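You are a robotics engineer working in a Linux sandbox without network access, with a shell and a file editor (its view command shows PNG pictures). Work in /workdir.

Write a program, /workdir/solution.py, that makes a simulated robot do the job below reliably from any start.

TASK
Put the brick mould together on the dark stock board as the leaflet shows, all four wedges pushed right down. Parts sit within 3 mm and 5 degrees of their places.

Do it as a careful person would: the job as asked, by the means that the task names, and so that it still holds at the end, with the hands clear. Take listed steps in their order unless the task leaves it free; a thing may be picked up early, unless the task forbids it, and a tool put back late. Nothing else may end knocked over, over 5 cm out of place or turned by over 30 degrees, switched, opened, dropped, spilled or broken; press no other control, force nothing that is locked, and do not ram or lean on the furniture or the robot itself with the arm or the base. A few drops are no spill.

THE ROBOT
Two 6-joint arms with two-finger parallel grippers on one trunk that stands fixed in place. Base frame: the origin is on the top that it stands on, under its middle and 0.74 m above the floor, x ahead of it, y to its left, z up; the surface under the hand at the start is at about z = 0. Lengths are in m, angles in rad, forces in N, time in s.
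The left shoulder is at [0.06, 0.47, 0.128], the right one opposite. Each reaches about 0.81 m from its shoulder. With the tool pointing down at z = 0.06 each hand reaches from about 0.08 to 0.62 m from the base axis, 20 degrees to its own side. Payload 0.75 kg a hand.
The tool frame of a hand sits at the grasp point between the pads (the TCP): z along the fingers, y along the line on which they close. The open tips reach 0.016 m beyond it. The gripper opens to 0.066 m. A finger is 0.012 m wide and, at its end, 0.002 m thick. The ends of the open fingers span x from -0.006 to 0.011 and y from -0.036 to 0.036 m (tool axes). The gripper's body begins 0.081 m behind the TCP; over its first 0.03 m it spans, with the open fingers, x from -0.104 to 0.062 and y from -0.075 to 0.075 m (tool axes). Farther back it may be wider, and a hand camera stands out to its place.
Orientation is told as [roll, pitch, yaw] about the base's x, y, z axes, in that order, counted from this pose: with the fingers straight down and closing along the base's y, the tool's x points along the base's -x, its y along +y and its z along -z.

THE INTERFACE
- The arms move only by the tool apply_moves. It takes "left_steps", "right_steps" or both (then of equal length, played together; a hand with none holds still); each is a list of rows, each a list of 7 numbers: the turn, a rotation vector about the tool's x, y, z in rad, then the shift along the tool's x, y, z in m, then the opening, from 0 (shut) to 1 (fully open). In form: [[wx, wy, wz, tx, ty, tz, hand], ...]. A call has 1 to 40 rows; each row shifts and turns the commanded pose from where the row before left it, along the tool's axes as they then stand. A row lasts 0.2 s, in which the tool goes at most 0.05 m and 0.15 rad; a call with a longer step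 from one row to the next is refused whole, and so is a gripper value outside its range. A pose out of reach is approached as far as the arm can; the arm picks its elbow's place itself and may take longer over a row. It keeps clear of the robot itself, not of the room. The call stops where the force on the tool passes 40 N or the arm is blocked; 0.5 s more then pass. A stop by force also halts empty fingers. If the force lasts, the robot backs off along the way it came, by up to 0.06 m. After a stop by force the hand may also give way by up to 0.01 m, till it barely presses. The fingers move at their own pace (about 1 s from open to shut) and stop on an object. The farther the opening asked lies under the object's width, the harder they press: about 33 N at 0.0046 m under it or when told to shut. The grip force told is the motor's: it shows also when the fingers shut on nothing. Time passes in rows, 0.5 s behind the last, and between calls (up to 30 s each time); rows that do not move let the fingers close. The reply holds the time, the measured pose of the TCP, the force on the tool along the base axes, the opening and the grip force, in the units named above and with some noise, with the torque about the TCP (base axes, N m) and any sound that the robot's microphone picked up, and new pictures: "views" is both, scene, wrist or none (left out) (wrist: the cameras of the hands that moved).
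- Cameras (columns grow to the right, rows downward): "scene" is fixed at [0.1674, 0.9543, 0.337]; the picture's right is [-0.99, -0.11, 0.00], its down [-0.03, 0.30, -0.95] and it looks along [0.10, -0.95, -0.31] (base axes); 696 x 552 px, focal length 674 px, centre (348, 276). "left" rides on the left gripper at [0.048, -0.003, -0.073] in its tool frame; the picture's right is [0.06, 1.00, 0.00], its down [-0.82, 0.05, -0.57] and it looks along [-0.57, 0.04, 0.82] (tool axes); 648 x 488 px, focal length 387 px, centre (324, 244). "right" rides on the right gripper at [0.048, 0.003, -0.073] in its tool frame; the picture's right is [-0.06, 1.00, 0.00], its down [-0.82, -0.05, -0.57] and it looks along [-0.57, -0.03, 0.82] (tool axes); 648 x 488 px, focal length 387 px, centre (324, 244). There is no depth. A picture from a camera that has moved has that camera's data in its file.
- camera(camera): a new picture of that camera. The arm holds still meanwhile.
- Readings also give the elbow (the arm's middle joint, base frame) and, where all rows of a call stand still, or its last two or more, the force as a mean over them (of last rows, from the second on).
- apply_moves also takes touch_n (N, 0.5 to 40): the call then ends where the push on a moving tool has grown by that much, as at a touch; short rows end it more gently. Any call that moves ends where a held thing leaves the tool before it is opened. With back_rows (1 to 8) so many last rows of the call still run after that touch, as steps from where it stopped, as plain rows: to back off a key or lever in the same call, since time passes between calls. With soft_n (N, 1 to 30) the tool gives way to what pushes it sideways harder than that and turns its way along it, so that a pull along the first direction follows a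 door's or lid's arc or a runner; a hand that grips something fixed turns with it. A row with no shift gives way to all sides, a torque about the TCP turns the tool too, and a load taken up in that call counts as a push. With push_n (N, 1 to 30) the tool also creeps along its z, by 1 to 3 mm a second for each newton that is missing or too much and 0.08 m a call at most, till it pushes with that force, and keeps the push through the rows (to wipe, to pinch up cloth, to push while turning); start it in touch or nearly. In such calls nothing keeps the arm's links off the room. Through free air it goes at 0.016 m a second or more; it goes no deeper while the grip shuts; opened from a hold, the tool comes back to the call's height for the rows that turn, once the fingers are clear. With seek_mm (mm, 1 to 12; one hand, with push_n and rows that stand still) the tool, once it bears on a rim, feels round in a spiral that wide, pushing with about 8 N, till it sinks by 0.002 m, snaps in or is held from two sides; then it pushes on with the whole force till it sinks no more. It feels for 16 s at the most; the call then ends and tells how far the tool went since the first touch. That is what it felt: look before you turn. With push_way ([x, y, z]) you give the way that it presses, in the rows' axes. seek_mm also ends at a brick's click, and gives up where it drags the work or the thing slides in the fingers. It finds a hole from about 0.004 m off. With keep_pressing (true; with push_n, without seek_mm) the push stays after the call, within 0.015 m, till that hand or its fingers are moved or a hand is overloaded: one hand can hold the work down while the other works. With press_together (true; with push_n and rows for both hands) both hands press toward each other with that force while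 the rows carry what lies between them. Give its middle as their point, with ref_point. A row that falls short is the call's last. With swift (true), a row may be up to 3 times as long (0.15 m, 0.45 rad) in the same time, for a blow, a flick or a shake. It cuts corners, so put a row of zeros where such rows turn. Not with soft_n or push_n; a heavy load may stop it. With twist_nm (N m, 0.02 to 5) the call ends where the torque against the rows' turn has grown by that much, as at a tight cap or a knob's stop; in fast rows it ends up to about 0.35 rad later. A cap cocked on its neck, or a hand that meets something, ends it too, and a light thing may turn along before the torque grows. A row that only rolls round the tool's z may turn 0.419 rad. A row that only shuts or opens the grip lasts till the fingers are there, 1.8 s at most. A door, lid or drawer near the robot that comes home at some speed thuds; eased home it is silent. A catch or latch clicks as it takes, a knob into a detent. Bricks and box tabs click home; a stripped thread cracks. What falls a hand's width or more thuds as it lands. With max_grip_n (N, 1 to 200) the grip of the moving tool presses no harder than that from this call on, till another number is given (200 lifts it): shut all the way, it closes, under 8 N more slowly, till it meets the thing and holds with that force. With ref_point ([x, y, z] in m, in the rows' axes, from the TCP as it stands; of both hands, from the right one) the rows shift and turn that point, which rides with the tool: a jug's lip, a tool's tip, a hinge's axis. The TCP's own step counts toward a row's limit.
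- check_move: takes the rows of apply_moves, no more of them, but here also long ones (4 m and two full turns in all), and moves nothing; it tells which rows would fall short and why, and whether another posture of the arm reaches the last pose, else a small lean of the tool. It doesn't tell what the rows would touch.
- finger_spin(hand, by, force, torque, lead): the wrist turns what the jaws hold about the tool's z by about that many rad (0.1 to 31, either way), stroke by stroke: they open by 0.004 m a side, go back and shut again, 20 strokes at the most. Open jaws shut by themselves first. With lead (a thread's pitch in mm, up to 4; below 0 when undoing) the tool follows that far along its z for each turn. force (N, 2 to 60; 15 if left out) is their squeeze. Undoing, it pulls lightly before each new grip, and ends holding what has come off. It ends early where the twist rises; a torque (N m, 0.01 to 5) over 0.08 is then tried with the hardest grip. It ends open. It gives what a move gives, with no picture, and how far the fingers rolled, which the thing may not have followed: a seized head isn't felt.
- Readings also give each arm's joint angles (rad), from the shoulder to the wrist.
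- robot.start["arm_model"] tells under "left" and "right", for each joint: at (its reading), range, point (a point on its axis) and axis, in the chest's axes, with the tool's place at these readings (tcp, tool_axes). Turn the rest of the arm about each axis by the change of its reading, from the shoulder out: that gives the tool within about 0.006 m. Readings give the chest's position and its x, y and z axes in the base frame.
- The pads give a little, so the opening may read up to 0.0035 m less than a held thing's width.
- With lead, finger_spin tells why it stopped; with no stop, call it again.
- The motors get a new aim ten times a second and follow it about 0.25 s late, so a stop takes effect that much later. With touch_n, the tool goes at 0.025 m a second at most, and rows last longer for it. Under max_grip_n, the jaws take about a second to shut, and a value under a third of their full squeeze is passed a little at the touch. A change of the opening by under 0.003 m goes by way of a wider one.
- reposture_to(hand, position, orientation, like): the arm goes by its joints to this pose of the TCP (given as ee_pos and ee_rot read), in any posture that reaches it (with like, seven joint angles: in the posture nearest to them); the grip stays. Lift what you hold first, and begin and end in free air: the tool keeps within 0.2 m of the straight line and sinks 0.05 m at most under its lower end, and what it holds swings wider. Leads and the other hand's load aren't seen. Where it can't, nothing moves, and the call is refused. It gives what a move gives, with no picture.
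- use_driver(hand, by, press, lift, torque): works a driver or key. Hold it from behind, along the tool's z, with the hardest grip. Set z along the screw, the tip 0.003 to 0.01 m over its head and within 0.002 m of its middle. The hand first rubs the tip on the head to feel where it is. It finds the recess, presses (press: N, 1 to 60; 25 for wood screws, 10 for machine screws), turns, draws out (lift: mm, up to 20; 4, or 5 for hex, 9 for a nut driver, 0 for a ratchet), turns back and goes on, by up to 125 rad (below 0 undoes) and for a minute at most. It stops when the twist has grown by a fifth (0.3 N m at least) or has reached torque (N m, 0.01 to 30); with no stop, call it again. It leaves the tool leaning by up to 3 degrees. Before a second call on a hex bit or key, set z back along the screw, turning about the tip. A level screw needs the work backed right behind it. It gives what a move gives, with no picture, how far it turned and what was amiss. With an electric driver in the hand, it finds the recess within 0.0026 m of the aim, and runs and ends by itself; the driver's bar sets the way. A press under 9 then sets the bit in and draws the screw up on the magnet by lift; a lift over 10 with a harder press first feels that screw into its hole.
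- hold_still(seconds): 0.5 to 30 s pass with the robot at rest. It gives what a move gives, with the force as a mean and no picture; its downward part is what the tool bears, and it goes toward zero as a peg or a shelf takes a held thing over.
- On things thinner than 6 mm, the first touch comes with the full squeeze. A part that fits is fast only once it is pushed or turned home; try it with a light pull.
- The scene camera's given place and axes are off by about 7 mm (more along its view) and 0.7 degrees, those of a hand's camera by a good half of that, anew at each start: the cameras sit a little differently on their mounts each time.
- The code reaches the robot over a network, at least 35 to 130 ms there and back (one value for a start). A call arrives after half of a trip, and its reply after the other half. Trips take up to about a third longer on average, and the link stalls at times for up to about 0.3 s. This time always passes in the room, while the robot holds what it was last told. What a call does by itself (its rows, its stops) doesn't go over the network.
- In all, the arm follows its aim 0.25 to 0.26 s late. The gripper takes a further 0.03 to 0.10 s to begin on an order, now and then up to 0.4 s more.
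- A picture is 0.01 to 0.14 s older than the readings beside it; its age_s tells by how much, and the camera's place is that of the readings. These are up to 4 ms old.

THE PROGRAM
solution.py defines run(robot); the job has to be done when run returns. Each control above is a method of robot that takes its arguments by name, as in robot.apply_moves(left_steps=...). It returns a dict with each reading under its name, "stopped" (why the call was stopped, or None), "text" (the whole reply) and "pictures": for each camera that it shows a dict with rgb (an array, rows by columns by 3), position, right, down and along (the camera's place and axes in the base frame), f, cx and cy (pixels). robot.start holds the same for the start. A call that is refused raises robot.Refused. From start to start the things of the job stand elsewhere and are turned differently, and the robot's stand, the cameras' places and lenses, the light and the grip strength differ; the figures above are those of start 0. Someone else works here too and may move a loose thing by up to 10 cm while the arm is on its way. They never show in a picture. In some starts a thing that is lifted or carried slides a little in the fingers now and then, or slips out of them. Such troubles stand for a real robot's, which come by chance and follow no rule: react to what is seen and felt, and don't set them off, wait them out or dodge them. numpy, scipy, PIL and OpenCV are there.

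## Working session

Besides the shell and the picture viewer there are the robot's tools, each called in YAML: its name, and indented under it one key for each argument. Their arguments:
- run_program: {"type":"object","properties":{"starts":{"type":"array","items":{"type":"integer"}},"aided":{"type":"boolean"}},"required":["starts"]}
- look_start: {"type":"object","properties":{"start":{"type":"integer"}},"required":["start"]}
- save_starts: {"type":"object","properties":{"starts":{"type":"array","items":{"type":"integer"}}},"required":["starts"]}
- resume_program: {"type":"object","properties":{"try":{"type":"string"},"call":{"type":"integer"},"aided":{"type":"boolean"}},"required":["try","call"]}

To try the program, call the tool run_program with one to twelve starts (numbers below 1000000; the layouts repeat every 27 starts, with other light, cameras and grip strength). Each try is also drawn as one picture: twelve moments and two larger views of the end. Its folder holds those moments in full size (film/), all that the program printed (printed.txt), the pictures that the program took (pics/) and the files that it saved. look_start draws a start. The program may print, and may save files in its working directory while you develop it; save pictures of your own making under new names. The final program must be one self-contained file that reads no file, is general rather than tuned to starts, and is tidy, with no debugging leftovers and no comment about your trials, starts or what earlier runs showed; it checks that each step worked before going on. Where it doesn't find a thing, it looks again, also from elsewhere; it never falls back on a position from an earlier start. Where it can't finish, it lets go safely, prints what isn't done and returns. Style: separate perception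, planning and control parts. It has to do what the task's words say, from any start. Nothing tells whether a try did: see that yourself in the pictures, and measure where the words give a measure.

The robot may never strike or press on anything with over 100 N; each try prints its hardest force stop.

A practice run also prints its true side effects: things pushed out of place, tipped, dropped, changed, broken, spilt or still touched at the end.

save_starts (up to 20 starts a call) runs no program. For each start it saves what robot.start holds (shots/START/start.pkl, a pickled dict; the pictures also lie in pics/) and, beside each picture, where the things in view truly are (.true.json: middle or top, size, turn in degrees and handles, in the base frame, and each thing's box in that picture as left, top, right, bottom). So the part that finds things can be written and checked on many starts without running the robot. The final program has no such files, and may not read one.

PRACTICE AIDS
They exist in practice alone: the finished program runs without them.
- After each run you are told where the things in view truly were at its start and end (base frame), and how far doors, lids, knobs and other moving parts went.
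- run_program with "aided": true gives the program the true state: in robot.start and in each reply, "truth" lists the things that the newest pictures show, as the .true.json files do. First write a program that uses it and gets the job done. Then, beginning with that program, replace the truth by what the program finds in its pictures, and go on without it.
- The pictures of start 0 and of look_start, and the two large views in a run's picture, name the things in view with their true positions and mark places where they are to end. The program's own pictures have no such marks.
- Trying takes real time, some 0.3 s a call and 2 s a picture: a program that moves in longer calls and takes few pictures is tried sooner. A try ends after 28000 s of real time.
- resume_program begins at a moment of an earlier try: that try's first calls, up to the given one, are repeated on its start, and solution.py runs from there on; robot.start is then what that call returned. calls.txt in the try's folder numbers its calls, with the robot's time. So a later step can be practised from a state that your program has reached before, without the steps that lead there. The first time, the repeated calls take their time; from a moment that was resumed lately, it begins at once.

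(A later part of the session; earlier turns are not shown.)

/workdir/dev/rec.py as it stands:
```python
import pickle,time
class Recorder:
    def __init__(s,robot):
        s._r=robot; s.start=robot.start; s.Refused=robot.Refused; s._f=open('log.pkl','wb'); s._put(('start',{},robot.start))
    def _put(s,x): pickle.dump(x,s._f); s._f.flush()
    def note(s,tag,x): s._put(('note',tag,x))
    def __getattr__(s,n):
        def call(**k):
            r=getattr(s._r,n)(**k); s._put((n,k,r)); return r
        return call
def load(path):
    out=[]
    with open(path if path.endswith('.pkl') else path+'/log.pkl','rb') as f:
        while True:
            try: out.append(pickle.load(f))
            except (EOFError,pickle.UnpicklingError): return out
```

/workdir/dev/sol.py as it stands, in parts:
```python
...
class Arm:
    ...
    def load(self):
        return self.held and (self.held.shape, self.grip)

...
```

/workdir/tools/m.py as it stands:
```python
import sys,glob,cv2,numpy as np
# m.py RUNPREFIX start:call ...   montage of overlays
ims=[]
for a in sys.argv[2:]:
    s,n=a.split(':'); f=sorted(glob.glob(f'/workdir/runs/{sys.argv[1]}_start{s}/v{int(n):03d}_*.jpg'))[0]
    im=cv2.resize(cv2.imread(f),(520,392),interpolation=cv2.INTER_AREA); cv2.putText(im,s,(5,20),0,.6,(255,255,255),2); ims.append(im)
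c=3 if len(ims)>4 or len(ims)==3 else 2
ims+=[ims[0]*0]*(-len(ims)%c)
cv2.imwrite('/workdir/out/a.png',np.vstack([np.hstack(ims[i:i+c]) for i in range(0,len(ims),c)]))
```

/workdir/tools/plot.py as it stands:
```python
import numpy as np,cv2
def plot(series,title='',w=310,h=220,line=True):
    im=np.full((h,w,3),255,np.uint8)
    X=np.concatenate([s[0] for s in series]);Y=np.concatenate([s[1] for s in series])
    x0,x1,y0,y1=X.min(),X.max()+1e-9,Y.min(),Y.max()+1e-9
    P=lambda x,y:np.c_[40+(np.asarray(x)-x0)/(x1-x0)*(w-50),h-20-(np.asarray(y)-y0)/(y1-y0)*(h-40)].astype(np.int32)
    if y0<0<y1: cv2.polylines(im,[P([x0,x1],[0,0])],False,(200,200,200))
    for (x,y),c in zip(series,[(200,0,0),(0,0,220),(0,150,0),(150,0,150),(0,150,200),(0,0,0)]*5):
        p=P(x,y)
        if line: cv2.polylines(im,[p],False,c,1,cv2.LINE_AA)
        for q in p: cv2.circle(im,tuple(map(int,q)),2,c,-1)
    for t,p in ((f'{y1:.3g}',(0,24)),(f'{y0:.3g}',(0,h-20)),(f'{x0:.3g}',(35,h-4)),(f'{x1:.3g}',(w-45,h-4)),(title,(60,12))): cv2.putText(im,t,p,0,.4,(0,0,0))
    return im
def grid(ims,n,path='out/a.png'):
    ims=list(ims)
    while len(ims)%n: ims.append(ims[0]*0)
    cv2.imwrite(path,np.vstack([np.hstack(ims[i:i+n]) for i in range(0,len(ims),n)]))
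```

run_program:
  starts: [43,64,42,44,75,56,53,46]
  aided: true

```text
start 43: the program ran to its end; ended at 827 s after 338 calls; force stops 0; side effects: none; picture: runs/020_start43/film.png
truly, at the start (base frame, m): frog block middle [0.178, -0.158, 0.01], turned 92.0 degrees; mould side middle [0.405, 0.103, 0.041], turned -1.0 degrees; mould end middle [0.274, 0.187, 0.041], turned -82.0 degrees; steel yoke middle [0.174, 0.304, 0.022], turned 101.0 degrees; wedge middle [0.514, 0.155, 0.031], turned 175.0 degrees; wedge middle [0.54, -0.033, 0.031], turned -95.0 degrees; mould side middle [0.375, -0.376, 0.041], turned -178.0 degrees; mould end middle [0.274, -0.475, 0.041], turned -82.0 degrees; steel yoke middle [0.466, -0.254, 0.022], turned -32.0 degrees; wedge middle [0.542, -0.427, 0.031], turned -108.0 degrees; wedge middle [0.559, -0.482, 0.031], turned -5.0 degrees; wedge holder middle [0.46, 0.195, 0.024], turned -90.0 degrees; wedge holder middle [0.46, -0.455, 0.024], turned -90.0 degrees
truly, at the end (base frame, m): frog block middle [0.38, -0.129, 0.042], turned 90.0 degrees; mould side middle [0.316, -0.129, 0.061], turned 90.0 degrees; mould end middle [0.381, -0.006, 0.061], turned -90.0 degrees; steel yoke middle [0.381, 0.029, 0.089], turned -90.0 degrees; wedge middle [0.461, 0.029, 0.092], turned 180.0 degrees; wedge middle [0.302, 0.03, 0.092], turned -90.0 degrees; mould side middle [0.444, -0.129, 0.061], turned -90.0 degrees; mould end middle [0.379, -0.253, 0.061], turned -90.0 degrees; steel yoke middle [0.38, -0.288, 0.089], turned -90.0 degrees; wedge middle [0.3, -0.287, 0.092], turned 0.0 degrees; wedge middle [0.459, -0.287, 0.092], turned 0.0 degrees; wedge holder middle [0.46, -0.455, 0.024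], turned -90.0 degrees; wedge holder middle [0.46, 0.195, 0.024], turned -90.0 degrees
Setback: something has been moved [52]
Done: the mould is together. [338]

start 64: the program ran to its end; ended at 689 s after 287 calls; force stops 0; side effects: none; picture: runs/020_start64/film.png
truly, at the start (base frame, m): frog block middle [0.159, 0.092, 0.01], turned -43.0 degrees; mould side middle [0.358, 0.31, 0.041], turned 0.0 degrees; mould end middle [0.243, 0.36, 0.041], turned -105.0 degrees; steel yoke middle [0.345, 0.229, 0.022], turned -61.0 degrees; wedge middle [0.522, 0.409, 0.031], turned -111.0 degrees; mould side middle [0.418, -0.164, 0.041], turned 177.0 degrees; mould end middle [0.197, -0.232, 0.041], turned -92.0 degrees; steel yoke middle [0.293, -0.322, 0.022], turned 62.0 degrees; wedge middle [0.606, -0.223, 0.031], turned 129.0 degrees; wedge middle [0.477, -0.396, 0.031], turned -162.0 degrees; wedge holder middle [0.46, -0.255, 0.024], turned -90.0 degrees; wedge holder middle [0.46, 0.395, 0.024], turned -90.0 degrees; leaflet middle [0.672, 0.083, 0.133], turned -93.0 degrees
truly, at the end (base frame, m): mould side middle [0.444, 0.071, 0.061], turned -90.0 degrees; mould end middle [0.38, 0.194, 0.061], turned -90.0 degrees; steel yoke middle [0.379, 0.229, 0.089], turned -90.0 degrees; wedge middle [0.459, 0.229, 0.092], turned 180.0 degrees; wedge middle [0.3, 0.229, 0.092], turned 179.0 degrees; mould side middle [0.316, 0.071, 0.061], turned 90.0 degrees; mould end middle [0.381, -0.052, 0.061], turned -90.0 degrees; steel yoke middle [0.381, -0.088, 0.089], turned 90.0 degrees; wedge middle [0.461, -0.088, 0.092], turned -180.0 degrees; wedge middle [0.301, -0.088, 0.092], turned -90.0 degrees; wedge holder middle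 [0.46, 0.395, 0.024], turned -90.0 degrees; wedge holder middle [0.46, -0.255, 0.024], turned -90.0 degrees
Done: the mould is together. [287]

start 42: the program ran to its end; ended at 710 s after 275 calls; force stops 0; side effects: none; picture: runs/020_start42/film.png
truly, at the start (base frame, m): frog block middle [0.218, 0.003, 0.01], turned -89.0 degrees; mould side middle [0.377, 0.243, 0.041], turned 3.0 degrees; mould end middle [0.219, 0.319, 0.041], turned -119.0 degrees; steel yoke middle [0.089, 0.189, 0.022], turned -12.0 degrees; wedge middle [0.344, 0.351, 0.031], turned 21.0 degrees; wedge middle [0.331, 0.295, 0.031], turned 16.0 degrees; mould side middle [0.272, -0.202, 0.041], turned 171.0 degrees; mould end middle [0.237, -0.288, 0.041], turned -91.0 degrees; steel yoke middle [0.36, -0.422, 0.022], turned 177.0 degrees; wedge middle [0.404, -0.267, 0.031], turned 160.0 degrees; wedge middle [0.517, -0.384, 0.031], turned -170.0 degrees; wedge holder middle [0.46, -0.305, 0.024], turned -90.0 degrees; wedge holder middle [0.46, 0.345, 0.024], turned -90.0 degrees; leaflet middle [0.655, -0.097, 0.133], turned -93.0 degrees
truly, at the end (base frame, m): frog block middle [0.38, 0.02, 0.042], turned -90.0 degrees; mould side middle [0.444, 0.02, 0.061], turned -90.0 degrees; mould end middle [0.381, 0.143, 0.061], turned -89.0 degrees; steel yoke middle [0.38, 0.177, 0.089], turned 90.0 degrees; wedge middle [0.301, 0.177, 0.092], turned 0.0 degrees; wedge middle [0.46, 0.177, 0.092], turned 1.0 degrees; mould side middle [0.316, 0.019, 0.061], turned 90.0 degrees; mould end middle [0.379, -0.103, 0.061], turned -89.0 degrees; steel yoke middle [0.381, -0.138, 0.089], turned -89.0 degrees; wedge middle [0.301, -0.139, 0.092],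 turned 180.0 degrees; wedge middle [0.46, -0.137, 0.092], turned -179.0 degrees; wedge holder middle [0.46, 0.345, 0.024], turned -90.0 degrees; wedge holder middle [0.46, -0.305, 0.024], turned -90.0 degrees
Done: the mould is together. [275]

start 44: the program ran to its end; ended at 712 s after 275 calls; force stops 0; side effects: none; picture: runs/020_start44/film.png
truly, at the start (base frame, m): frog block middle [0.171, -0.1, 0.01], turned -111.0 degrees; mould side middle [0.368, 0.194, 0.041], turned -5.0 degrees; mould end middle [0.231, 0.275, 0.041], turned -67.0 degrees; steel yoke middle [0.246, 0.363, 0.022], turned 110.0 degrees; wedge middle [0.325, 0.447, 0.031], turned -62.0 degrees; wedge middle [0.379, 0.31, 0.031], turned -122.0 degrees; mould side middle [0.392, -0.263, 0.041], turned -179.0 degrees; mould end middle [0.256, -0.304, 0.041], turned -85.0 degrees; steel yoke middle [0.429, -0.48, 0.022], turned 65.0 degrees; wedge middle [0.519, -0.357, 0.031], turned 40.0 degrees; wedge middle [0.373, -0.367, 0.031], turned -62.0 degrees; wedge holder middle [0.46, -0.355, 0.024], turned -90.0 degrees; wedge holder middle [0.46, 0.295, 0.024], turned -90.0 degrees; leaflet middle [0.694, -0.119, 0.133], turned -90.0 degrees
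truly, at the end (base frame, m): frog block middle [0.38, -0.029, 0.042], turned -90.0 degrees; mould side middle [0.317, -0.029, 0.061], turned 90.0 degrees; mould end middle [0.381, 0.093, 0.061], turned -91.0 degrees; steel yoke middle [0.379, 0.128, 0.089], turned 89.0 degrees; wedge middle [0.3, 0.13, 0.092], turned -91.0 degrees; wedge middle [0.459, 0.127, 0.092], turned 180.0 degrees; mould side middle [0.444, -0.03, 0.061], turned -90.0 degrees; mould end middle [0.379, -0.153, 0.061], turned -91.0 degrees; steel yoke middle [0.38, -0.188, 0.089], turned 90.0 degrees; wedge middle [0.46, -0.189, 0.092], turned 90.0 degrees; wedge middle [0.301, -0.188, 0.092], turned -1.0 degrees; wedge holder middle [0.46, -0.355, 0.024], turned -90.0 degrees; wedge holder middle [0.46, 0.295, 0.024], turned -90.0 degrees
Done: the mould is together. [275]

start 75: the program ran to its end; ended at 898 s after 346 calls; force stops 6, the hardest at 42 N; side effects: mould wedge holder0 was pushed out of place; picture: runs/020_start75/film.png
truly, at the start (base frame, m): frog block middle [0.119, -0.143, 0.01], turned -143.0 degrees; mould side middle [0.366, 0.094, 0.041], turned 3.0 degrees; mould end middle [0.207, 0.166, 0.041], turned -97.0 degrees; steel yoke middle [0.235, 0.336, 0.022], turned -157.0 degrees; wedge middle [0.325, 0.164, 0.031], turned 113.0 degrees; wedge middle [0.353, 0.256, 0.031], turned -121.0 degrees; mould side middle [0.354, -0.358, 0.041], turned -179.0 degrees; mould end middle [0.216, -0.433, 0.041], turned -119.0 degrees; steel yoke middle [0.315, -0.621, 0.022], turned 67.0 degrees; wedge middle [0.532, -0.403, 0.031], turned -102.0 degrees; wedge middle [0.545, -0.447, 0.031], turned -52.0 degrees; wedge holder middle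 [0.46, -0.455, 0.024], turned -90.0 degrees; wedge holder middle [0.46, 0.195, 0.024], turned -90.0 degrees; leaflet middle [0.678, -0.174, 0.133], turned -86.0 degrees
truly, at the end (base frame, m): frog block middle [0.38, -0.13, 0.042], turned -90.0 degrees; mould side middle [0.316, -0.13, 0.061], turned 90.0 degrees; mould end middle [0.383, -0.007, 0.061], turned -91.0 degrees; steel yoke middle [0.381, 0.026, 0.082], turned 89.0 degrees; wedge middle [0.325, 0.164, 0.031], turned 113.0 degrees; wedge middle [0.353, 0.256, 0.031], turned -121.0 degrees; mould side middle [0.496, -0.132, 0.026], turned -90.0 degrees; mould end middle [0.379, -0.255, 0.061], turned -92.0 degrees; steel yoke middle [0.377, -0.292, 0.083], turned 86.0 degrees; wedge middle [0.532, -0.403, 0.031], turned -102.0 degrees; wedge middle [0.545, -0.447, 0.031], turned -52.0 degrees; wedge holder middle [0.46, -0.455, 0.024], turned -90.0 degrees; leaflet middle [0.69, -0.17, 0.133], turned -89.0 degrees
Setback: stopped in row 3 (left hand): the force on the tool passed its limit at 40 N (the readings are from after the stop); the commanded pose is now the measured one [68]
Setback: stopped in row 4 (left hand): the force on the tool passed its limit at 40 N (the readings are from after the stop); the commanded pose is now the measured one [70]
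Setback: stopped in row 7 (left hand): the force on the tool passed its limit at 40 N (the readings are from after the stop); the commanded pose is now the measured one [72]
Setback: stopped in row 6 (left hand): the force on the tool passed its limit at 40 N (the readings are from after the stop); the commanded pose is now the measured one [74]
Setback: stopped in row 5 (left hand): the force on the tool passed its limit at 40 N (the readings are from after the stop); the commanded pose is now the measured one [76]
Setback: stopped in row 6 (left hand): the force on the tool passed its limit at 42 N (the readings are from after the stop); the commanded pose is now the measured one [85]
Setback: something has been moved [98]
Setback: the yoke is not right in its place [215]
Setback: the yoke is not right in its place [239]
Setback: the yoke is not right in its place [260]
Setback: stopped in row 6 (right hand): the held thing left the tool; the commanded pose is now the measured one [269]
Setback: the yoke is not right in its place [301]
Setback: the yoke is not right in its place [324]
Setback: the yoke is not right in its place [346]
Not done: yoke, yoke, wedge, wedge, wedge, wedge [346]

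start 56: the program ran to its end; ended at 1390 s after 517 calls; force stops 0; side effects: none; picture: runs/020_start56/film.png
truly, at the start (base frame, m): frog block middle [0.105, -0.025, 0.01], turned 100.0 degrees; mould side middle [0.307, 0.202, 0.041], turned 0.0 degrees; mould end middle [0.217, 0.269, 0.041], turned -101.0 degrees; steel yoke middle [0.197, -0.03, 0.022], turned -7.0 degrees; wedge middle [0.52, 0.288, 0.031], turned -172.0 degrees; wedge middle [0.325, 0.261, 0.036], turned -3.0 degrees; mould side middle [0.356, -0.261, 0.041], turned 179.0 degrees; mould end middle [0.242, -0.335, 0.041], turned -74.0 degrees; steel yoke middle [0.264, -0.469, 0.022], turned -59.0 degrees; wedge middle [0.499, -0.103, 0.031], turned -80.0 degrees; wedge middle [0.347, -0.369, 0.031], turned -33.0 degrees; wedge holder middle [0.41, -0.355, 0.024], turned -90.0 degrees; wedge holder middle [0.35, 0.316, 0.024], turned -95.0 degrees; leaflet middle [0.651, -0.069, 0.133], turned -90.0 degrees
truly, at the end (base frame, m): mould side middle [0.267, -0.029, 0.061], turned 90.0 degrees; mould end middle [0.33, 0.093, 0.061], turned -90.0 degrees; steel yoke middle [0.329, 0.128, 0.089], turned -91.0 degrees; wedge middle [0.408, 0.127, 0.092], turned 179.0 degrees; wedge middle [0.25, 0.129, 0.092], turned -1.0 degrees; mould side middle [0.393, -0.031, 0.061], turned -90.0 degrees; mould end middle [0.33, -0.153, 0.061], turned -91.0 degrees; steel yoke middle [0.332, -0.188, 0.089], turned 89.0 degrees; wedge middle [0.411, -0.189, 0.092], turned -91.0 degrees; wedge middle [0.252, -0.186, 0.092], turned 0.0 degrees; wedge holder middle [0.349, 0.317, 0.024], turned -95.0 degrees; wedge holder middle [0.41, -0.355, 0.024], turned -90.0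 degrees
Setback: the end will not go in [136]
Setback: the end will not go in [193]
Setback: the end will not go in [254]
Setback: the yoke is not right in its place [376]
Done: the mould is together. [517]

start 53: the program ran to its end; ended at 665 s after 268 calls; force stops 0; side effects: none; picture: runs/020_start53/film.png
truly, at the start (base frame, m): frog block middle [0.19, 0.032, 0.01], turned -76.0 degrees; mould side middle [0.383, 0.191, 0.041], turned 1.0 degrees; mould end middle [0.244, 0.27, 0.041], turned -55.0 degrees; steel yoke middle [0.425, 0.438, 0.022], turned 48.0 degrees; wedge middle [0.638, 0.227, 0.031], turned 0.0 degrees; wedge middle [0.53, 0.243, 0.031], turned 76.0 degrees; mould side middle [0.367, -0.269, 0.041], turned 177.0 degrees; mould end middle [0.216, -0.328, 0.041], turned -89.0 degrees; steel yoke middle [0.273, -0.453, 0.022], turned 24.0 degrees; wedge middle [0.36, -0.349, 0.031], turned -152.0 degrees; wedge middle [0.467, -0.459, 0.031], turned -89.0 degrees; wedge holder middle [0.46, -0.355, 0.024], turned -90.0 degrees; wedge holder middle [0.46, 0.295, 0.024], turned -90.0 degrees; leaflet middle [0.684, -0.023, 0.133], turned -87.0 degrees
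truly, at the end (base frame, m): frog block middle [0.381, -0.029, 0.042], turned -90.0 degrees; mould side middle [0.316, -0.031, 0.061], turned 90.0 degrees; mould end middle [0.381, 0.092, 0.061], turned -90.0 degrees; steel yoke middle [0.381, 0.128, 0.089], turned -90.0 degrees; wedge middle [0.46, 0.127, 0.092], turned -90.0 degrees; wedge middle [0.301, 0.128, 0.092], turned 0.0 degrees; mould side middle [0.444, -0.03, 0.061], turned -90.0 degrees; mould end middle [0.379, -0.153, 0.061], turned -90.0 degrees; steel yoke middle [0.379, -0.189, 0.089], turned 90.0 degrees; wedge middle [0.459, -0.188, 0.092], turned -90.0 degrees; wedge middle [0.3, -0.189, 0.092], turned 0.0 degrees; wedge holder middle [0.46, -0.355, 0.024], turned -90.0 degrees; wedge holder middle [0.46, 0.295, 0.024], turned -90.0 degrees
Done: the mould is together. [268]

start 46: the program ran to its end; ended at 930 s after 160 calls; force stops 0; side effects: none; picture: runs/020_start46/film.png
truly, at the start (base frame, m): frog block middle [0.166, 0.123, 0.01], turned -95.0 degrees; mould side middle [0.405, 0.29, 0.041], turned 1.0 degrees; mould end middle [0.189, 0.234, 0.041], turned -88.0 degrees; steel yoke middle [0.601, 0.419, 0.022], turned 4.0 degrees; wedge middle [0.525, 0.436, 0.031], turned -163.0 degrees; wedge middle [0.336, 0.336, 0.031], turned -60.0 degrees; mould side middle [0.421, -0.152, 0.041], turned -179.0 degrees; mould end middle [0.153, -0.195, 0.041], turned -65.0 degrees; steel yoke middle [0.266, -0.309, 0.022], turned -94.0 degrees; wedge middle [0.449, -0.36, 0.031], turned -39.0 degrees; wedge middle [0.394, -0.372, 0.031], turned 10.0 degrees; wedge holder middle [0.46, -0.255, 0.024], turned -90.0 degrees; wedge holder middle [0.46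, 0.395, 0.024], turned -90.0 degrees
truly, at the end (base frame, m): frog block middle [0.38, 0.07, 0.042], turned -90.0 degrees; mould side middle [0.316, 0.07, 0.061], turned 90.0 degrees; mould end middle [0.189, 0.234, 0.041], turned -88.0 degrees; steel yoke middle [0.601, 0.419, 0.022], turned 4.0 degrees; wedge middle [0.525, 0.436, 0.031], turned -163.0 degrees; wedge middle [0.336, 0.336, 0.031], turned -60.0 degrees; mould side middle [0.421, -0.152, 0.041], turned -179.0 degrees; mould end middle [0.153, -0.195, 0.041], turned -65.0 degrees; steel yoke middle [0.266, -0.309, 0.022], turned -94.0 degrees; wedge middle [0.449, -0.36, 0.031], turned -39.0 degrees; wedge middle [0.394, -0.372, 0.031], turned 10.0 degrees; wedge holder middle [0.46, 0.395, 0.024], turned -90.0 degrees; wedge holder middle [0.46, -0.255, 0.024], turned -90.0 degrees
Setback: no side is to be seen within reach [55]
Setback: no side is to be seen within reach [64]
Setback: no side is to be seen within reach [72]
Setback: no side is to be seen within reach [80]
Setback: no side is to be seen within reach [88]
Setback: no side is to be seen within reach [96]
Setback: no side is to be seen within reach [104]
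Setback: no side is to be seen within reach [112]
Setback: no side is to be seen within reach [120]
Setback: no side is to be seen within reach [128]
Setback: no side is to be seen within reach [136]
Setback: no side is to be seen within reach [144]
Setback: no side is to be seen within reach [152]
Setback: no side is to be seen within reach [160]
Not done: side, end, end, yoke, yoke, wedge, wedge, wedge, wedge [160]
```

```bash
cd /workdir && head -80 runs/020_start75/dev.txt | cut -c1-220; ls runs/020_start75 | head -80 | tr '\n' ' '
```

```text
board [ 0.376 -0.127] [np.float64(0.77), np.float64(0.83)]
   cand side 0.36 [ 0.35 -0.36  0.  ]
   cand wedge 0.40 [ 0.525 -0.405  0.   ]
   cand wedge 0.59 [ 0.54 -0.45  0.  ]
survey 30 call 8 cpu 26 {} leaflet [array([ 0.676, -0.171])] board [ 0.373 -0.128]
   side(0.347,-0.356,0.041) end(0.200,0.168,0.041) end(0.210,-0.431,0.041) holder(0.454,-0.453,0.024) holder(0.454,0.197,0.024) yoke(0.228,0.338,0.021) yoke(0.309,-0.619,0.021) frog(0.112,-0.141,0.010) wedge(0.526,-0.401
frog right from [ 0.112 -0.141  0.01 ] to ('frog', 0) lean 0 cost 0.9 t 30 call 8 cpu 28
   sight #10 0.96 moved [-0.5  0.1  0.  -0.1  0.1  1.2] slop [ 0.8 -0.6  0.3 -1.1 -2.8  2.4]
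   sight #12 0.98 moved [-0.1  0.3  0.  -0.2  0.   0.7] slop [ 0.9 -0.5  0.2 -2.4 -2.7  2. ]
   grasp miss [ 0.1 -0.3 -0.6 -1.2  2.7  0.2]
   held #18 0.96 moved [ 0.4  0.  -0.9  0.8 -7.4 -2.9] slop [ 0.6 -0.5  0.4 -1.9 -2.5  3.2] grip [ 0.1 -0.  -0.7  1.2  7.7 -1.7]
   held #20 0.95 moved [-0.5 -0.1  2.2 -2.9  5.5  2.4] slop [ 1.  -0.6 -1.5 -1.9  1.   2. ] grip [-0.1  0.   0.2 -2.8 -2.1  1.2]
   held #22 0.94 moved [-0.3 -0.4 -0.1  2.1 -0.1  2. ] slop [ 1.3 -1.  -1.4 -3.8 -1.1 -0.2] grip [-0.   0.   0.1  0.3 -1.9 -0.2]
   align 0 miss 2.1 dz 1.9
   align 1 miss 0.5 dz -0.9
   lower 4 at 3.8 miss 0.7 [1.  2.  1.7]
   lower -4 at 0.4 miss 0.8 [ 2.2  1.9 16.8]
   placed #30 0.98 moved [-0.7 -0.1  1.6 -7.  -2.2 -5.6] slop [ 0.8 -0.6 -1.3 -3.6  1.1  1.4]
side right from [ 0.347 -0.356  0.041] to ('side', 0) lean 0 cost 0.9 t 100 call 30 cpu 31
   sight #32 0.99 moved [-0.5  0.4  0.  -0.   0.  -1.5] slop [-0.1 -0.4  0.5 -3.4 -7.1  2.3]
   sight #34 0.99 moved [ 0.2 -0.2  0.  -0.  -0.3  1.8] slop [-0.1 -0.5  0.1 -4.9 -7.3  1.5]
   grasp miss [ 0.4 -0.6 -0.4  1.5 -0.5  0.4]
   held #40 0.93 moved [  0.   -0.4  -2.   -3.1 -12.2  -4.1] slop [ 0.7 -0.8  0.3 -6.  -6.1  2. ] grip [-0.  -0.1 -1.8 -4.2 13.3 -3.5]
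   held #42 0.94 moved [-0.5  0.4  1.4  0.7 -0.3  5. ] slop [ 1.2 -0.4 -0.4 -4.5 -3.4  0.7] grip [-0.   0.   0.7  2.1  3.   3.6]
   held #44 0.90 moved [ 0.  -0.1  0.2 -0.3  1.8 -2.1] slop [ 1.  -0.4 -0.5 -3.4 -2.6  2.6] grip [-0.   0.   0.2  0.8 -1.1 -0.1]
   align 0 miss 1.3 dz -2.3
   align 1 miss 2.4 dz -3.0
   align 2 miss 1.9 dz 3.4
   align 3 miss 0.5 dz -1.5
   lower 5 at 7.9 miss 0.6 [1.3 2.5 0.7]
   lower -4 at -0.6 miss 0.5 [1.4 0.9 2.2]
   placed #54 0.98 moved [-2.3 -0.9  1.8 -1.   3.8  0.1] slop [ 1.1 -0.9 -0.2 -6.9 -4.5  1.1]
side left from [0.36  0.098 0.041] to ('side', 1) lean 25 cost 5.1 t 158 call 54 cpu 33
   sight #57 0.98 moved [ 0.6  2.2  0.  -0.   0.1  4. ] slop [0.3 0.6 0.5 3.  1.7 0.5]
   sight #59 0.99 moved [ 0.3 -0.1 -0.   0.   0.1  0.4] slop [ 0.3 -0.4 -0.2  3.2  0.1  1.2]
   grasp miss [-1.1  0.8 -2.5  1.5 -0.1  2.6]
   held #65 0.95 moved [-0.3 -0.6 -1.6 -4.5  2.1 -2. ] slop [ 0.1 -0.1 -0.2  1.5  2.3  1.8] grip [ 0.6  0.1 -1.4  3.2  4.3  0.7]
   held #67 0.92 moved [-0.5  0.   0.9 -5.4 -4.2  1.8] slop [-0.5 -0.5 -0.8 -0.6  2.6  0. ] grip [-0.2  0.   0.5  2.  -3.9  2.2]
   STOP 68 stopped in row 3 (left hand): the force on the tool passed its limit at 40 N (the readings are from after the stop); the commanded pose is now the measured one
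Setback: stopped in row 3 (left hand): the force on the tool passed its limit at 40 N (the readings are from after the stop); the commanded pose is now the measured one
   STOP 70 stopped in row 4 (left hand): the force on the tool passed its limit at 40 N (the readings are from after the stop); the commanded pose is now the measured one
Setback: stopped in row 4 (left hand): the force on the tool passed its limit at 40 N (the readings are from after the stop); the commanded pose is now the measured one
   STOP 72 stopped in row 7 (left hand): the force on the tool passed its limit at 40 N (the readings are from after the stop); the commanded pose is now the measured one
Setback: stopped in row 7 (left hand): the force on the tool passed its limit at 40 N (the readings are from after the stop); the commanded pose is now the measured one
   STOP 74 stopped in row 6 (left hand): the force on the tool passed its limit at 40 N (the readings are from after the stop); the commanded pose is now the measured one
Setback: stopped in row 6 (left hand): the force on the tool passed its limit at 40 N (the readings are from after the stop); the commanded pose is now the measured one
   STOP 76 stopped in row 5 (left hand): the force on the tool passed its limit at 40 N (the readings are from after the stop); the commanded pose is now the measured one
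Setback: stopped in row 5 (left hand): the force on the tool passed its limit at 40 N (the readings are from after the stop); the commanded pose is now the measured one
   held #79 0.79 moved [-0.1  0.4 -2.3  8.4  0.8  5.9] slop [-0.5 -0.5 -0.8 -0.6  2.6  0. ] grip [  1.   -0.1  -2.1 -10.1   0.9   1.7]
   align 0 miss 9.2 dz 19.4
   align 1 miss 7.9 dz 19.1
   align 2 miss 7.1 dz 18.1
   align 3 miss 5.8 dz 15.9
   STOP 85 stopped in row 6 (left hand): the force on the tool passed its limit at 42 N (the readings are from after the stop); the commanded pose is now the measured one
Setback: stopped in row 6 (left hand): the force on the tool passed its limit at 42 N (the readings are from after the stop); the commanded pose is now the measured one
   held #88 0.71 moved [-11.6  -0.6   4.8 -13.2 172.8 -15.8] slop [-0.5 -0.5 -0.8 -0.6  2.6  0. ] grip [ -0.5   0.1   3.4  19.4 172.7  -7.8]
   align 0 miss 2.6 dz 0.0
   align 1 miss 1.1 dz 1.1
   align 2 miss 1.9 dz -1.6
   align 3 miss 1.8 dz -2.0
   sight #98 0.88 moved [ 0.7 -0.1  0.  -0.1  0.   6.2] slop [-1.1 -0.4  0.   1.6  1.9  1.7]
   cand holder 0.06 [0.49  0.375 0.   ]
   cand holder 0.04 [0.485 0.4   0.   ]
   cand holder 0.04 [0.465 0.38  0.   ]
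Setback: something has been moved
survey 311 call 108 cpu 55 {} leaflet [array([ 0.686, -0.167])] board [ 0.373 -0.128]
   end(0.200,0.168,0.041) end(0.209,-0.431,0.041) holder(0.454,-0.453,0.024) yoke(0.228,0.339,0.021) yoke(0.308,-0.620,0.021) wedge(0.526,-0.401,0.031) wedge(0.318,0.167,0.031) wedge(0.347,0.259,0.031) wedge(0.538,-0.445
side left from [0.551 0.318 0.041] to ('side', 1) lean 30 cost 2.4 t 311 call 108 cpu 57
   sight #110 0.94 moved [-0.3 -0.1  0.  -0.1 -0.   0. ] slop [ 0.5 -0.2  0.3  3.7  0.2  1.3]
   sight #112 0.88 moved [ 0.  -0.3 -0.   0.   0.1 -0.2] slop [ 0.9 -0.3 -0.3  4.   1.3  1.6]
   grasp miss [-1.8  0.7  0.9 -8.9 -7.8 -7.9]
   held #118 0.92 moved [-0.3 -0.1 -1.4 -1.6  8.9 -0.6] slop [ 1.1 -0.3 -0.1  4.1  2.   1.2] grip [ 0.7  0.  -1.2  1.9  9.6 -0.1]
   held #120 0.90 moved [  1.5   0.6   1.1   0.1 -26.1   3.1] slop [ 1.  -0.8 -0.4  5.9  4.5  1.1] grip [ -0.4   0.    0.7   0.1 -23.6   2.5]
   held #122 0.87 moved [-0.3  0.1  0.5 -2.2  4.4 -0.4] slop [ 1.1 -1.1 -0.6  5.4  3.6  1. ] grip [-0.1  0.   0.2  1.7  3.5  0.6]
   align 0 miss 2.0 dz -8.0
   align 1 miss 3.9 dz 5.6
   align 2 miss 1.2 dz -6.0
   align 3 miss 3.7 dz -1.0
   lower 5 at 9.5 miss 2.0 [-3.8  6.7 -1.4]
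   lower -4 at 3.5 miss 1.3 [ 0.9 -1.3  0. ]
calls.txt ck000.pkl ck008.pkl ck020.pkl ck030.pkl ck042.pkl ck054.pkl ck067.pkl ck099.pkl ck108.pkl ck120.pkl ck139.pkl ck152.pkl ck166.pkl ck179.pkl ck193.pkl ck205.pkl ck215.pkl ck228.pkl ck239.pkl ck252.pkl ck260.pkl ck271.pkl ck280.pkl ck292.pkl ck301.pkl ck313.pkl ck324.pkl ck336.pkl dev.txt film film.png log.pkl pics printed.txt solution.py v008_survey.jpg v010_sight.jpg v012_sight.jpg v018_held.jpg v020_held.jpg v022_held.jpg v030_placed.jpg v032_sight.jpg v034_sight.jpg v040_held.jpg v042_held.jpg v044_held.jpg v054_placed.jpg v057_sight.jpg v059_sight.jpg v065_held.jpg v067_held.jpg v079_held.jpg v088_held.jpg v098_sight.jpg v108_survey.jpg v110_sight.jpg v112_sight.jpg v118_held.jpg v120_held.jpg v122_held.jpg v131_held.jpg v139_placed.jpg v142_sight.jpg v144_sight.jpg v150_held.jpg v152_held.jpg v154_held.jpg v166_placed.jpg v169_sight.jpg v171_sight.jpg v177_held.jpg v179_held.jpg v181_held.jpg v193_placed.jpg v195_sight.jpg v197_sight.jpg v203_held.jpg v205_held.jpg 
```

View /workdir/runs/020_start75/film.png

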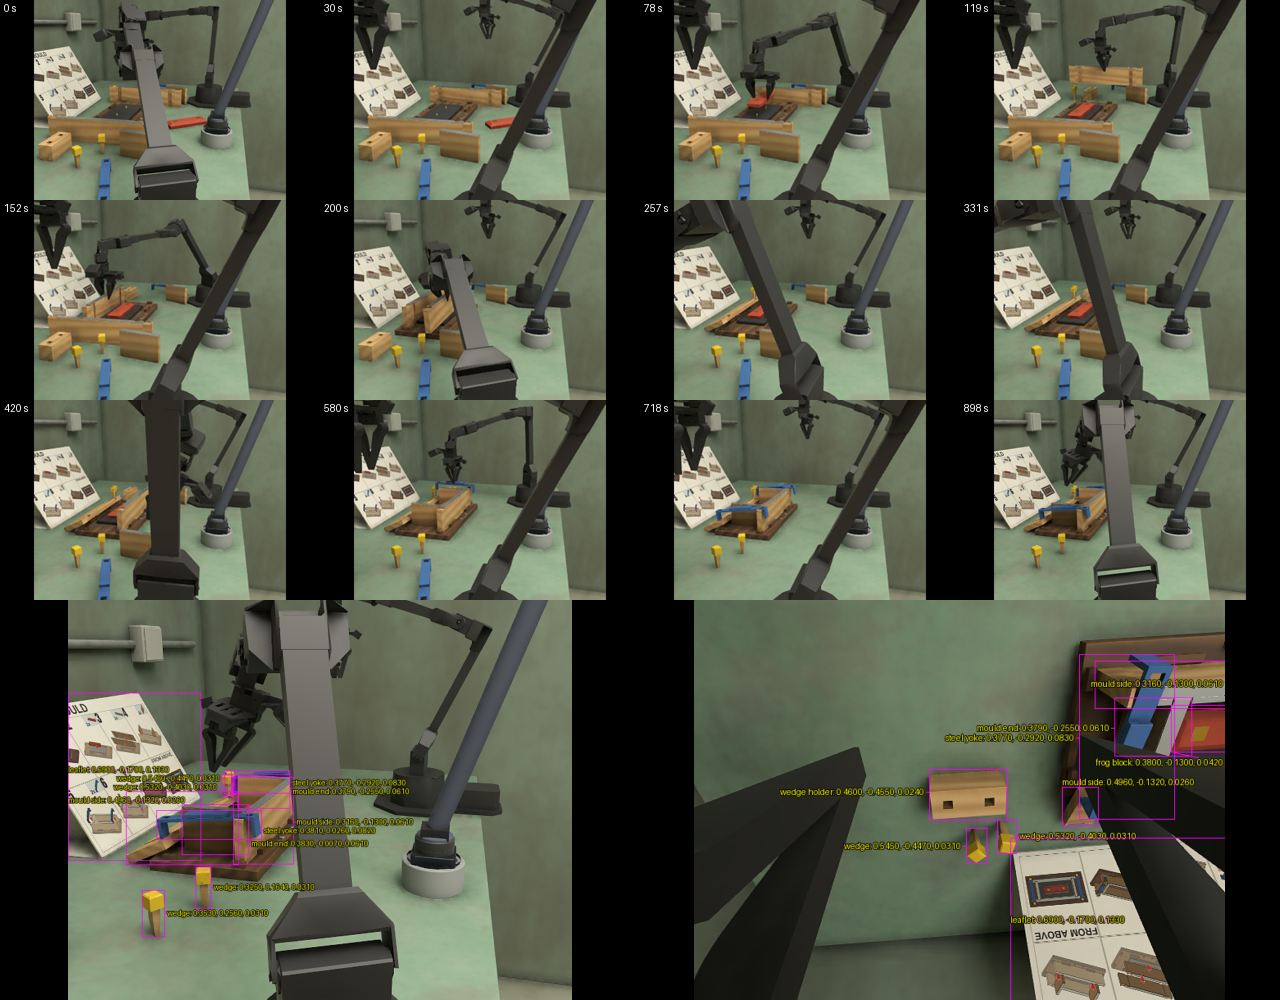

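```bash
cd /workdir && python3 - <<'EOF'
import sys; sys.path.insert(0,'dev'); sys.path.insert(0,'tools')
from off import *
L=[x for x in load('runs/020_start75') if x[0]!='note']
for i in range(63,90):
    n,k,r=L[i]
    tr={t['name']+str(j):np.round(t['centre'],3).tolist() for j,t in enumerate(r.get('truth') or []) if 'side' in t['name']}
    print(i,round(r['t']),len(k.get('left_steps',[])),np.round(r['left_ee_pos'],3),np.round(r['left_ee_rot'],2),r['left_ft_force'],np.round(r['left_joint angles'],2),tr if r.get('pictures') else '')
EOF
python3 tools/m.py 020 75:65 75:67 75:79 75:88
```

```text
63 178 3 [0.369 0.088 0.073] [-0.05  0.43  0.05] [0.8, 1.3, 6.6] [0.75 0.72 0.   1.05 0.34 1.63 0.79] 
64 181 11 [0.368 0.089 0.175] [-0.05  0.43  0.04] [-12.2, 11.4, -7.6] [0.75 0.7  0.   0.75 0.36 1.94 0.9 ] 
65 182 1 [0.368 0.089 0.175] [-0.05  0.43  0.04] [-12.7, 9.7, -8.4] [0.75 0.7  0.   0.75 0.36 1.94 0.9 ] {'mould side1': [0.367, 0.095, 0.143], 'mould side6': [0.444, -0.13, 0.061]}
66 188 26 [ 0.311 -0.129  0.152] [0.   0.48 1.58] [-7.0, 14.5, -6.9] [1.11 0.9  0.   0.46 0.21 1.35 2.68] 
67 189 1 [ 0.311 -0.129  0.152] [0.   0.48 1.58] [-6.9, 15.0, -6.9] [1.11 0.9  0.   0.46 0.21 1.35 2.68] {'mould side1': [0.316, -0.129, 0.115], 'mould side6': [0.444, -0.13, 0.061]}
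68 190 3 [ 0.312 -0.128  0.106] [0.02 0.44 1.58] [-7.7, 14.9, -7.0] [1.11 0.9  0.   0.61 0.22 1.24 2.66] 
69 192 3 [ 0.311 -0.129  0.138] [0.01 0.46 1.58] [-7.6, 15.7, -6.5] [1.11 0.92 0.   0.46 0.21 1.35 2.68] 
70 195 34 [ 0.313 -0.12   0.105] [0.04 0.39 1.6 ] [-8.4, 16.6, -6.4] [1.1  0.94 0.   0.52 0.21 1.34 2.68] 
71 196 3 [ 0.314 -0.121  0.12 ] [0.03 0.4  1.59] [-2.0, 5.1, -4.3] [1.1  0.94 0.   0.47 0.2  1.38 2.69] 
72 200 29 [ 0.343 -0.088  0.111] [0.08 0.33 1.62] [-5.3, 7.3, -5.6] [1.03 0.94 0.   0.5  0.22 1.45 2.64] 
73 201 3 [ 0.344 -0.09   0.136] [0.06 0.36 1.61] [-6.5, 11.2, -6.0] [1.03 0.96 0.   0.36 0.22 1.53 2.66] 
74 204 28 [ 0.35  -0.074  0.122] [0.12 0.3  1.65] [-8.5, 12.6, -4.9] [1.   0.95 0.   0.43 0.24 1.55 2.65] 
75 205 3 [ 0.35  -0.076  0.122] [0.11 0.31 1.64] [7.3, -11.2, 9.3] [1.   0.96 0.   0.42 0.25 1.55 2.65] 
76 208 27 [ 0.358 -0.058  0.13 ] [0.12 0.27 1.68] [-8.0, 13.7, -6.9] [0.98 0.92 0.   0.46 0.24 1.58 2.66] 
77 209 3 [ 0.358 -0.06   0.131] [0.12 0.28 1.67] [-9.3, 14.2, -6.7] [0.98 0.93 0.   0.43 0.24 1.59 2.66] 
78 215 23 [0.554 0.236 0.131] [0.   0.5  2.11] [12.1, -6.0, -1.0] [0.33 0.43 0.   1.38 0.39 0.97 2.27] 
79 216 1 [0.554 0.236 0.131] [0.   0.5  2.11] [12.0, -4.7, -2.5] [0.33 0.43 0.   1.38 0.39 0.97 2.27] {'mould side1': [0.557, 0.229, 0.093], 'mould side6': [0.493, -0.132, 0.027]}
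80 218 4 [0.558 0.236 0.11 ] [-0.02  0.52  2.09] [3.7, -0.7, 15.7] [0.32 0.44 0.   1.43 0.42 0.89 2.21] 
81 222 22 [0.557 0.236 0.109] [-0.03  0.52  2.09] [4.0, -2.7, 16.0] [0.33 0.44 0.   1.44 0.41 0.87 2.22] 
82 228 22 [0.557 0.238 0.109] [-0.03  0.52  2.1 ] [1.8, -3.5, 18.9] [0.33 0.44 0.   1.45 0.41 0.87 2.22] 
83 232 22 [0.557 0.238 0.108] [-0.03  0.52  2.1 ] [-2.0, -0.4, 26.6] [0.32 0.44 0.   1.44 0.41 0.87 2.22] 
84 238 22 [0.557 0.239 0.106] [-0.03  0.51  2.1 ] [2.1, -1.5, 29.0] [0.32 0.44 0.   1.44 0.41 0.88 2.22] 
85 239 10 [0.556 0.239 0.106] [-0.03  0.52  2.09] [-2.1, -0.1, 6.0] [0.32 0.44 0.   1.45 0.41 0.87 2.21] 
86 242 9 [0.558 0.24  0.195] [-0.03  0.52  2.09] [0.2, 0.0, -9.3] [0.32 0.39 0.   1.24 0.35 1.13 2.33] 
87 244 9 [0.554 0.321 0.136] [-0.02  0.49  2.09] [12.8, -1.7, -2.8] [0.16 0.35 0.   1.48 0.43 1.01 2.07] 
88 245 1 [0.554 0.322 0.136] [-0.02  0.49  2.09] [12.3, -2.4, -3.2] [0.16 0.35 0.   1.48 0.43 1.01 2.07] {'mould side1': [0.554, 0.318, 0.103], 'mould side6': [0.493, -0.132, 0.027]}
89 247 6 [0.557 0.327 0.094] [-0.05  0.65  2.1 ] [0.7, -0.3, 1.4] [0.1  0.36 0.   1.68 0.71 0.78 1.78] 
```

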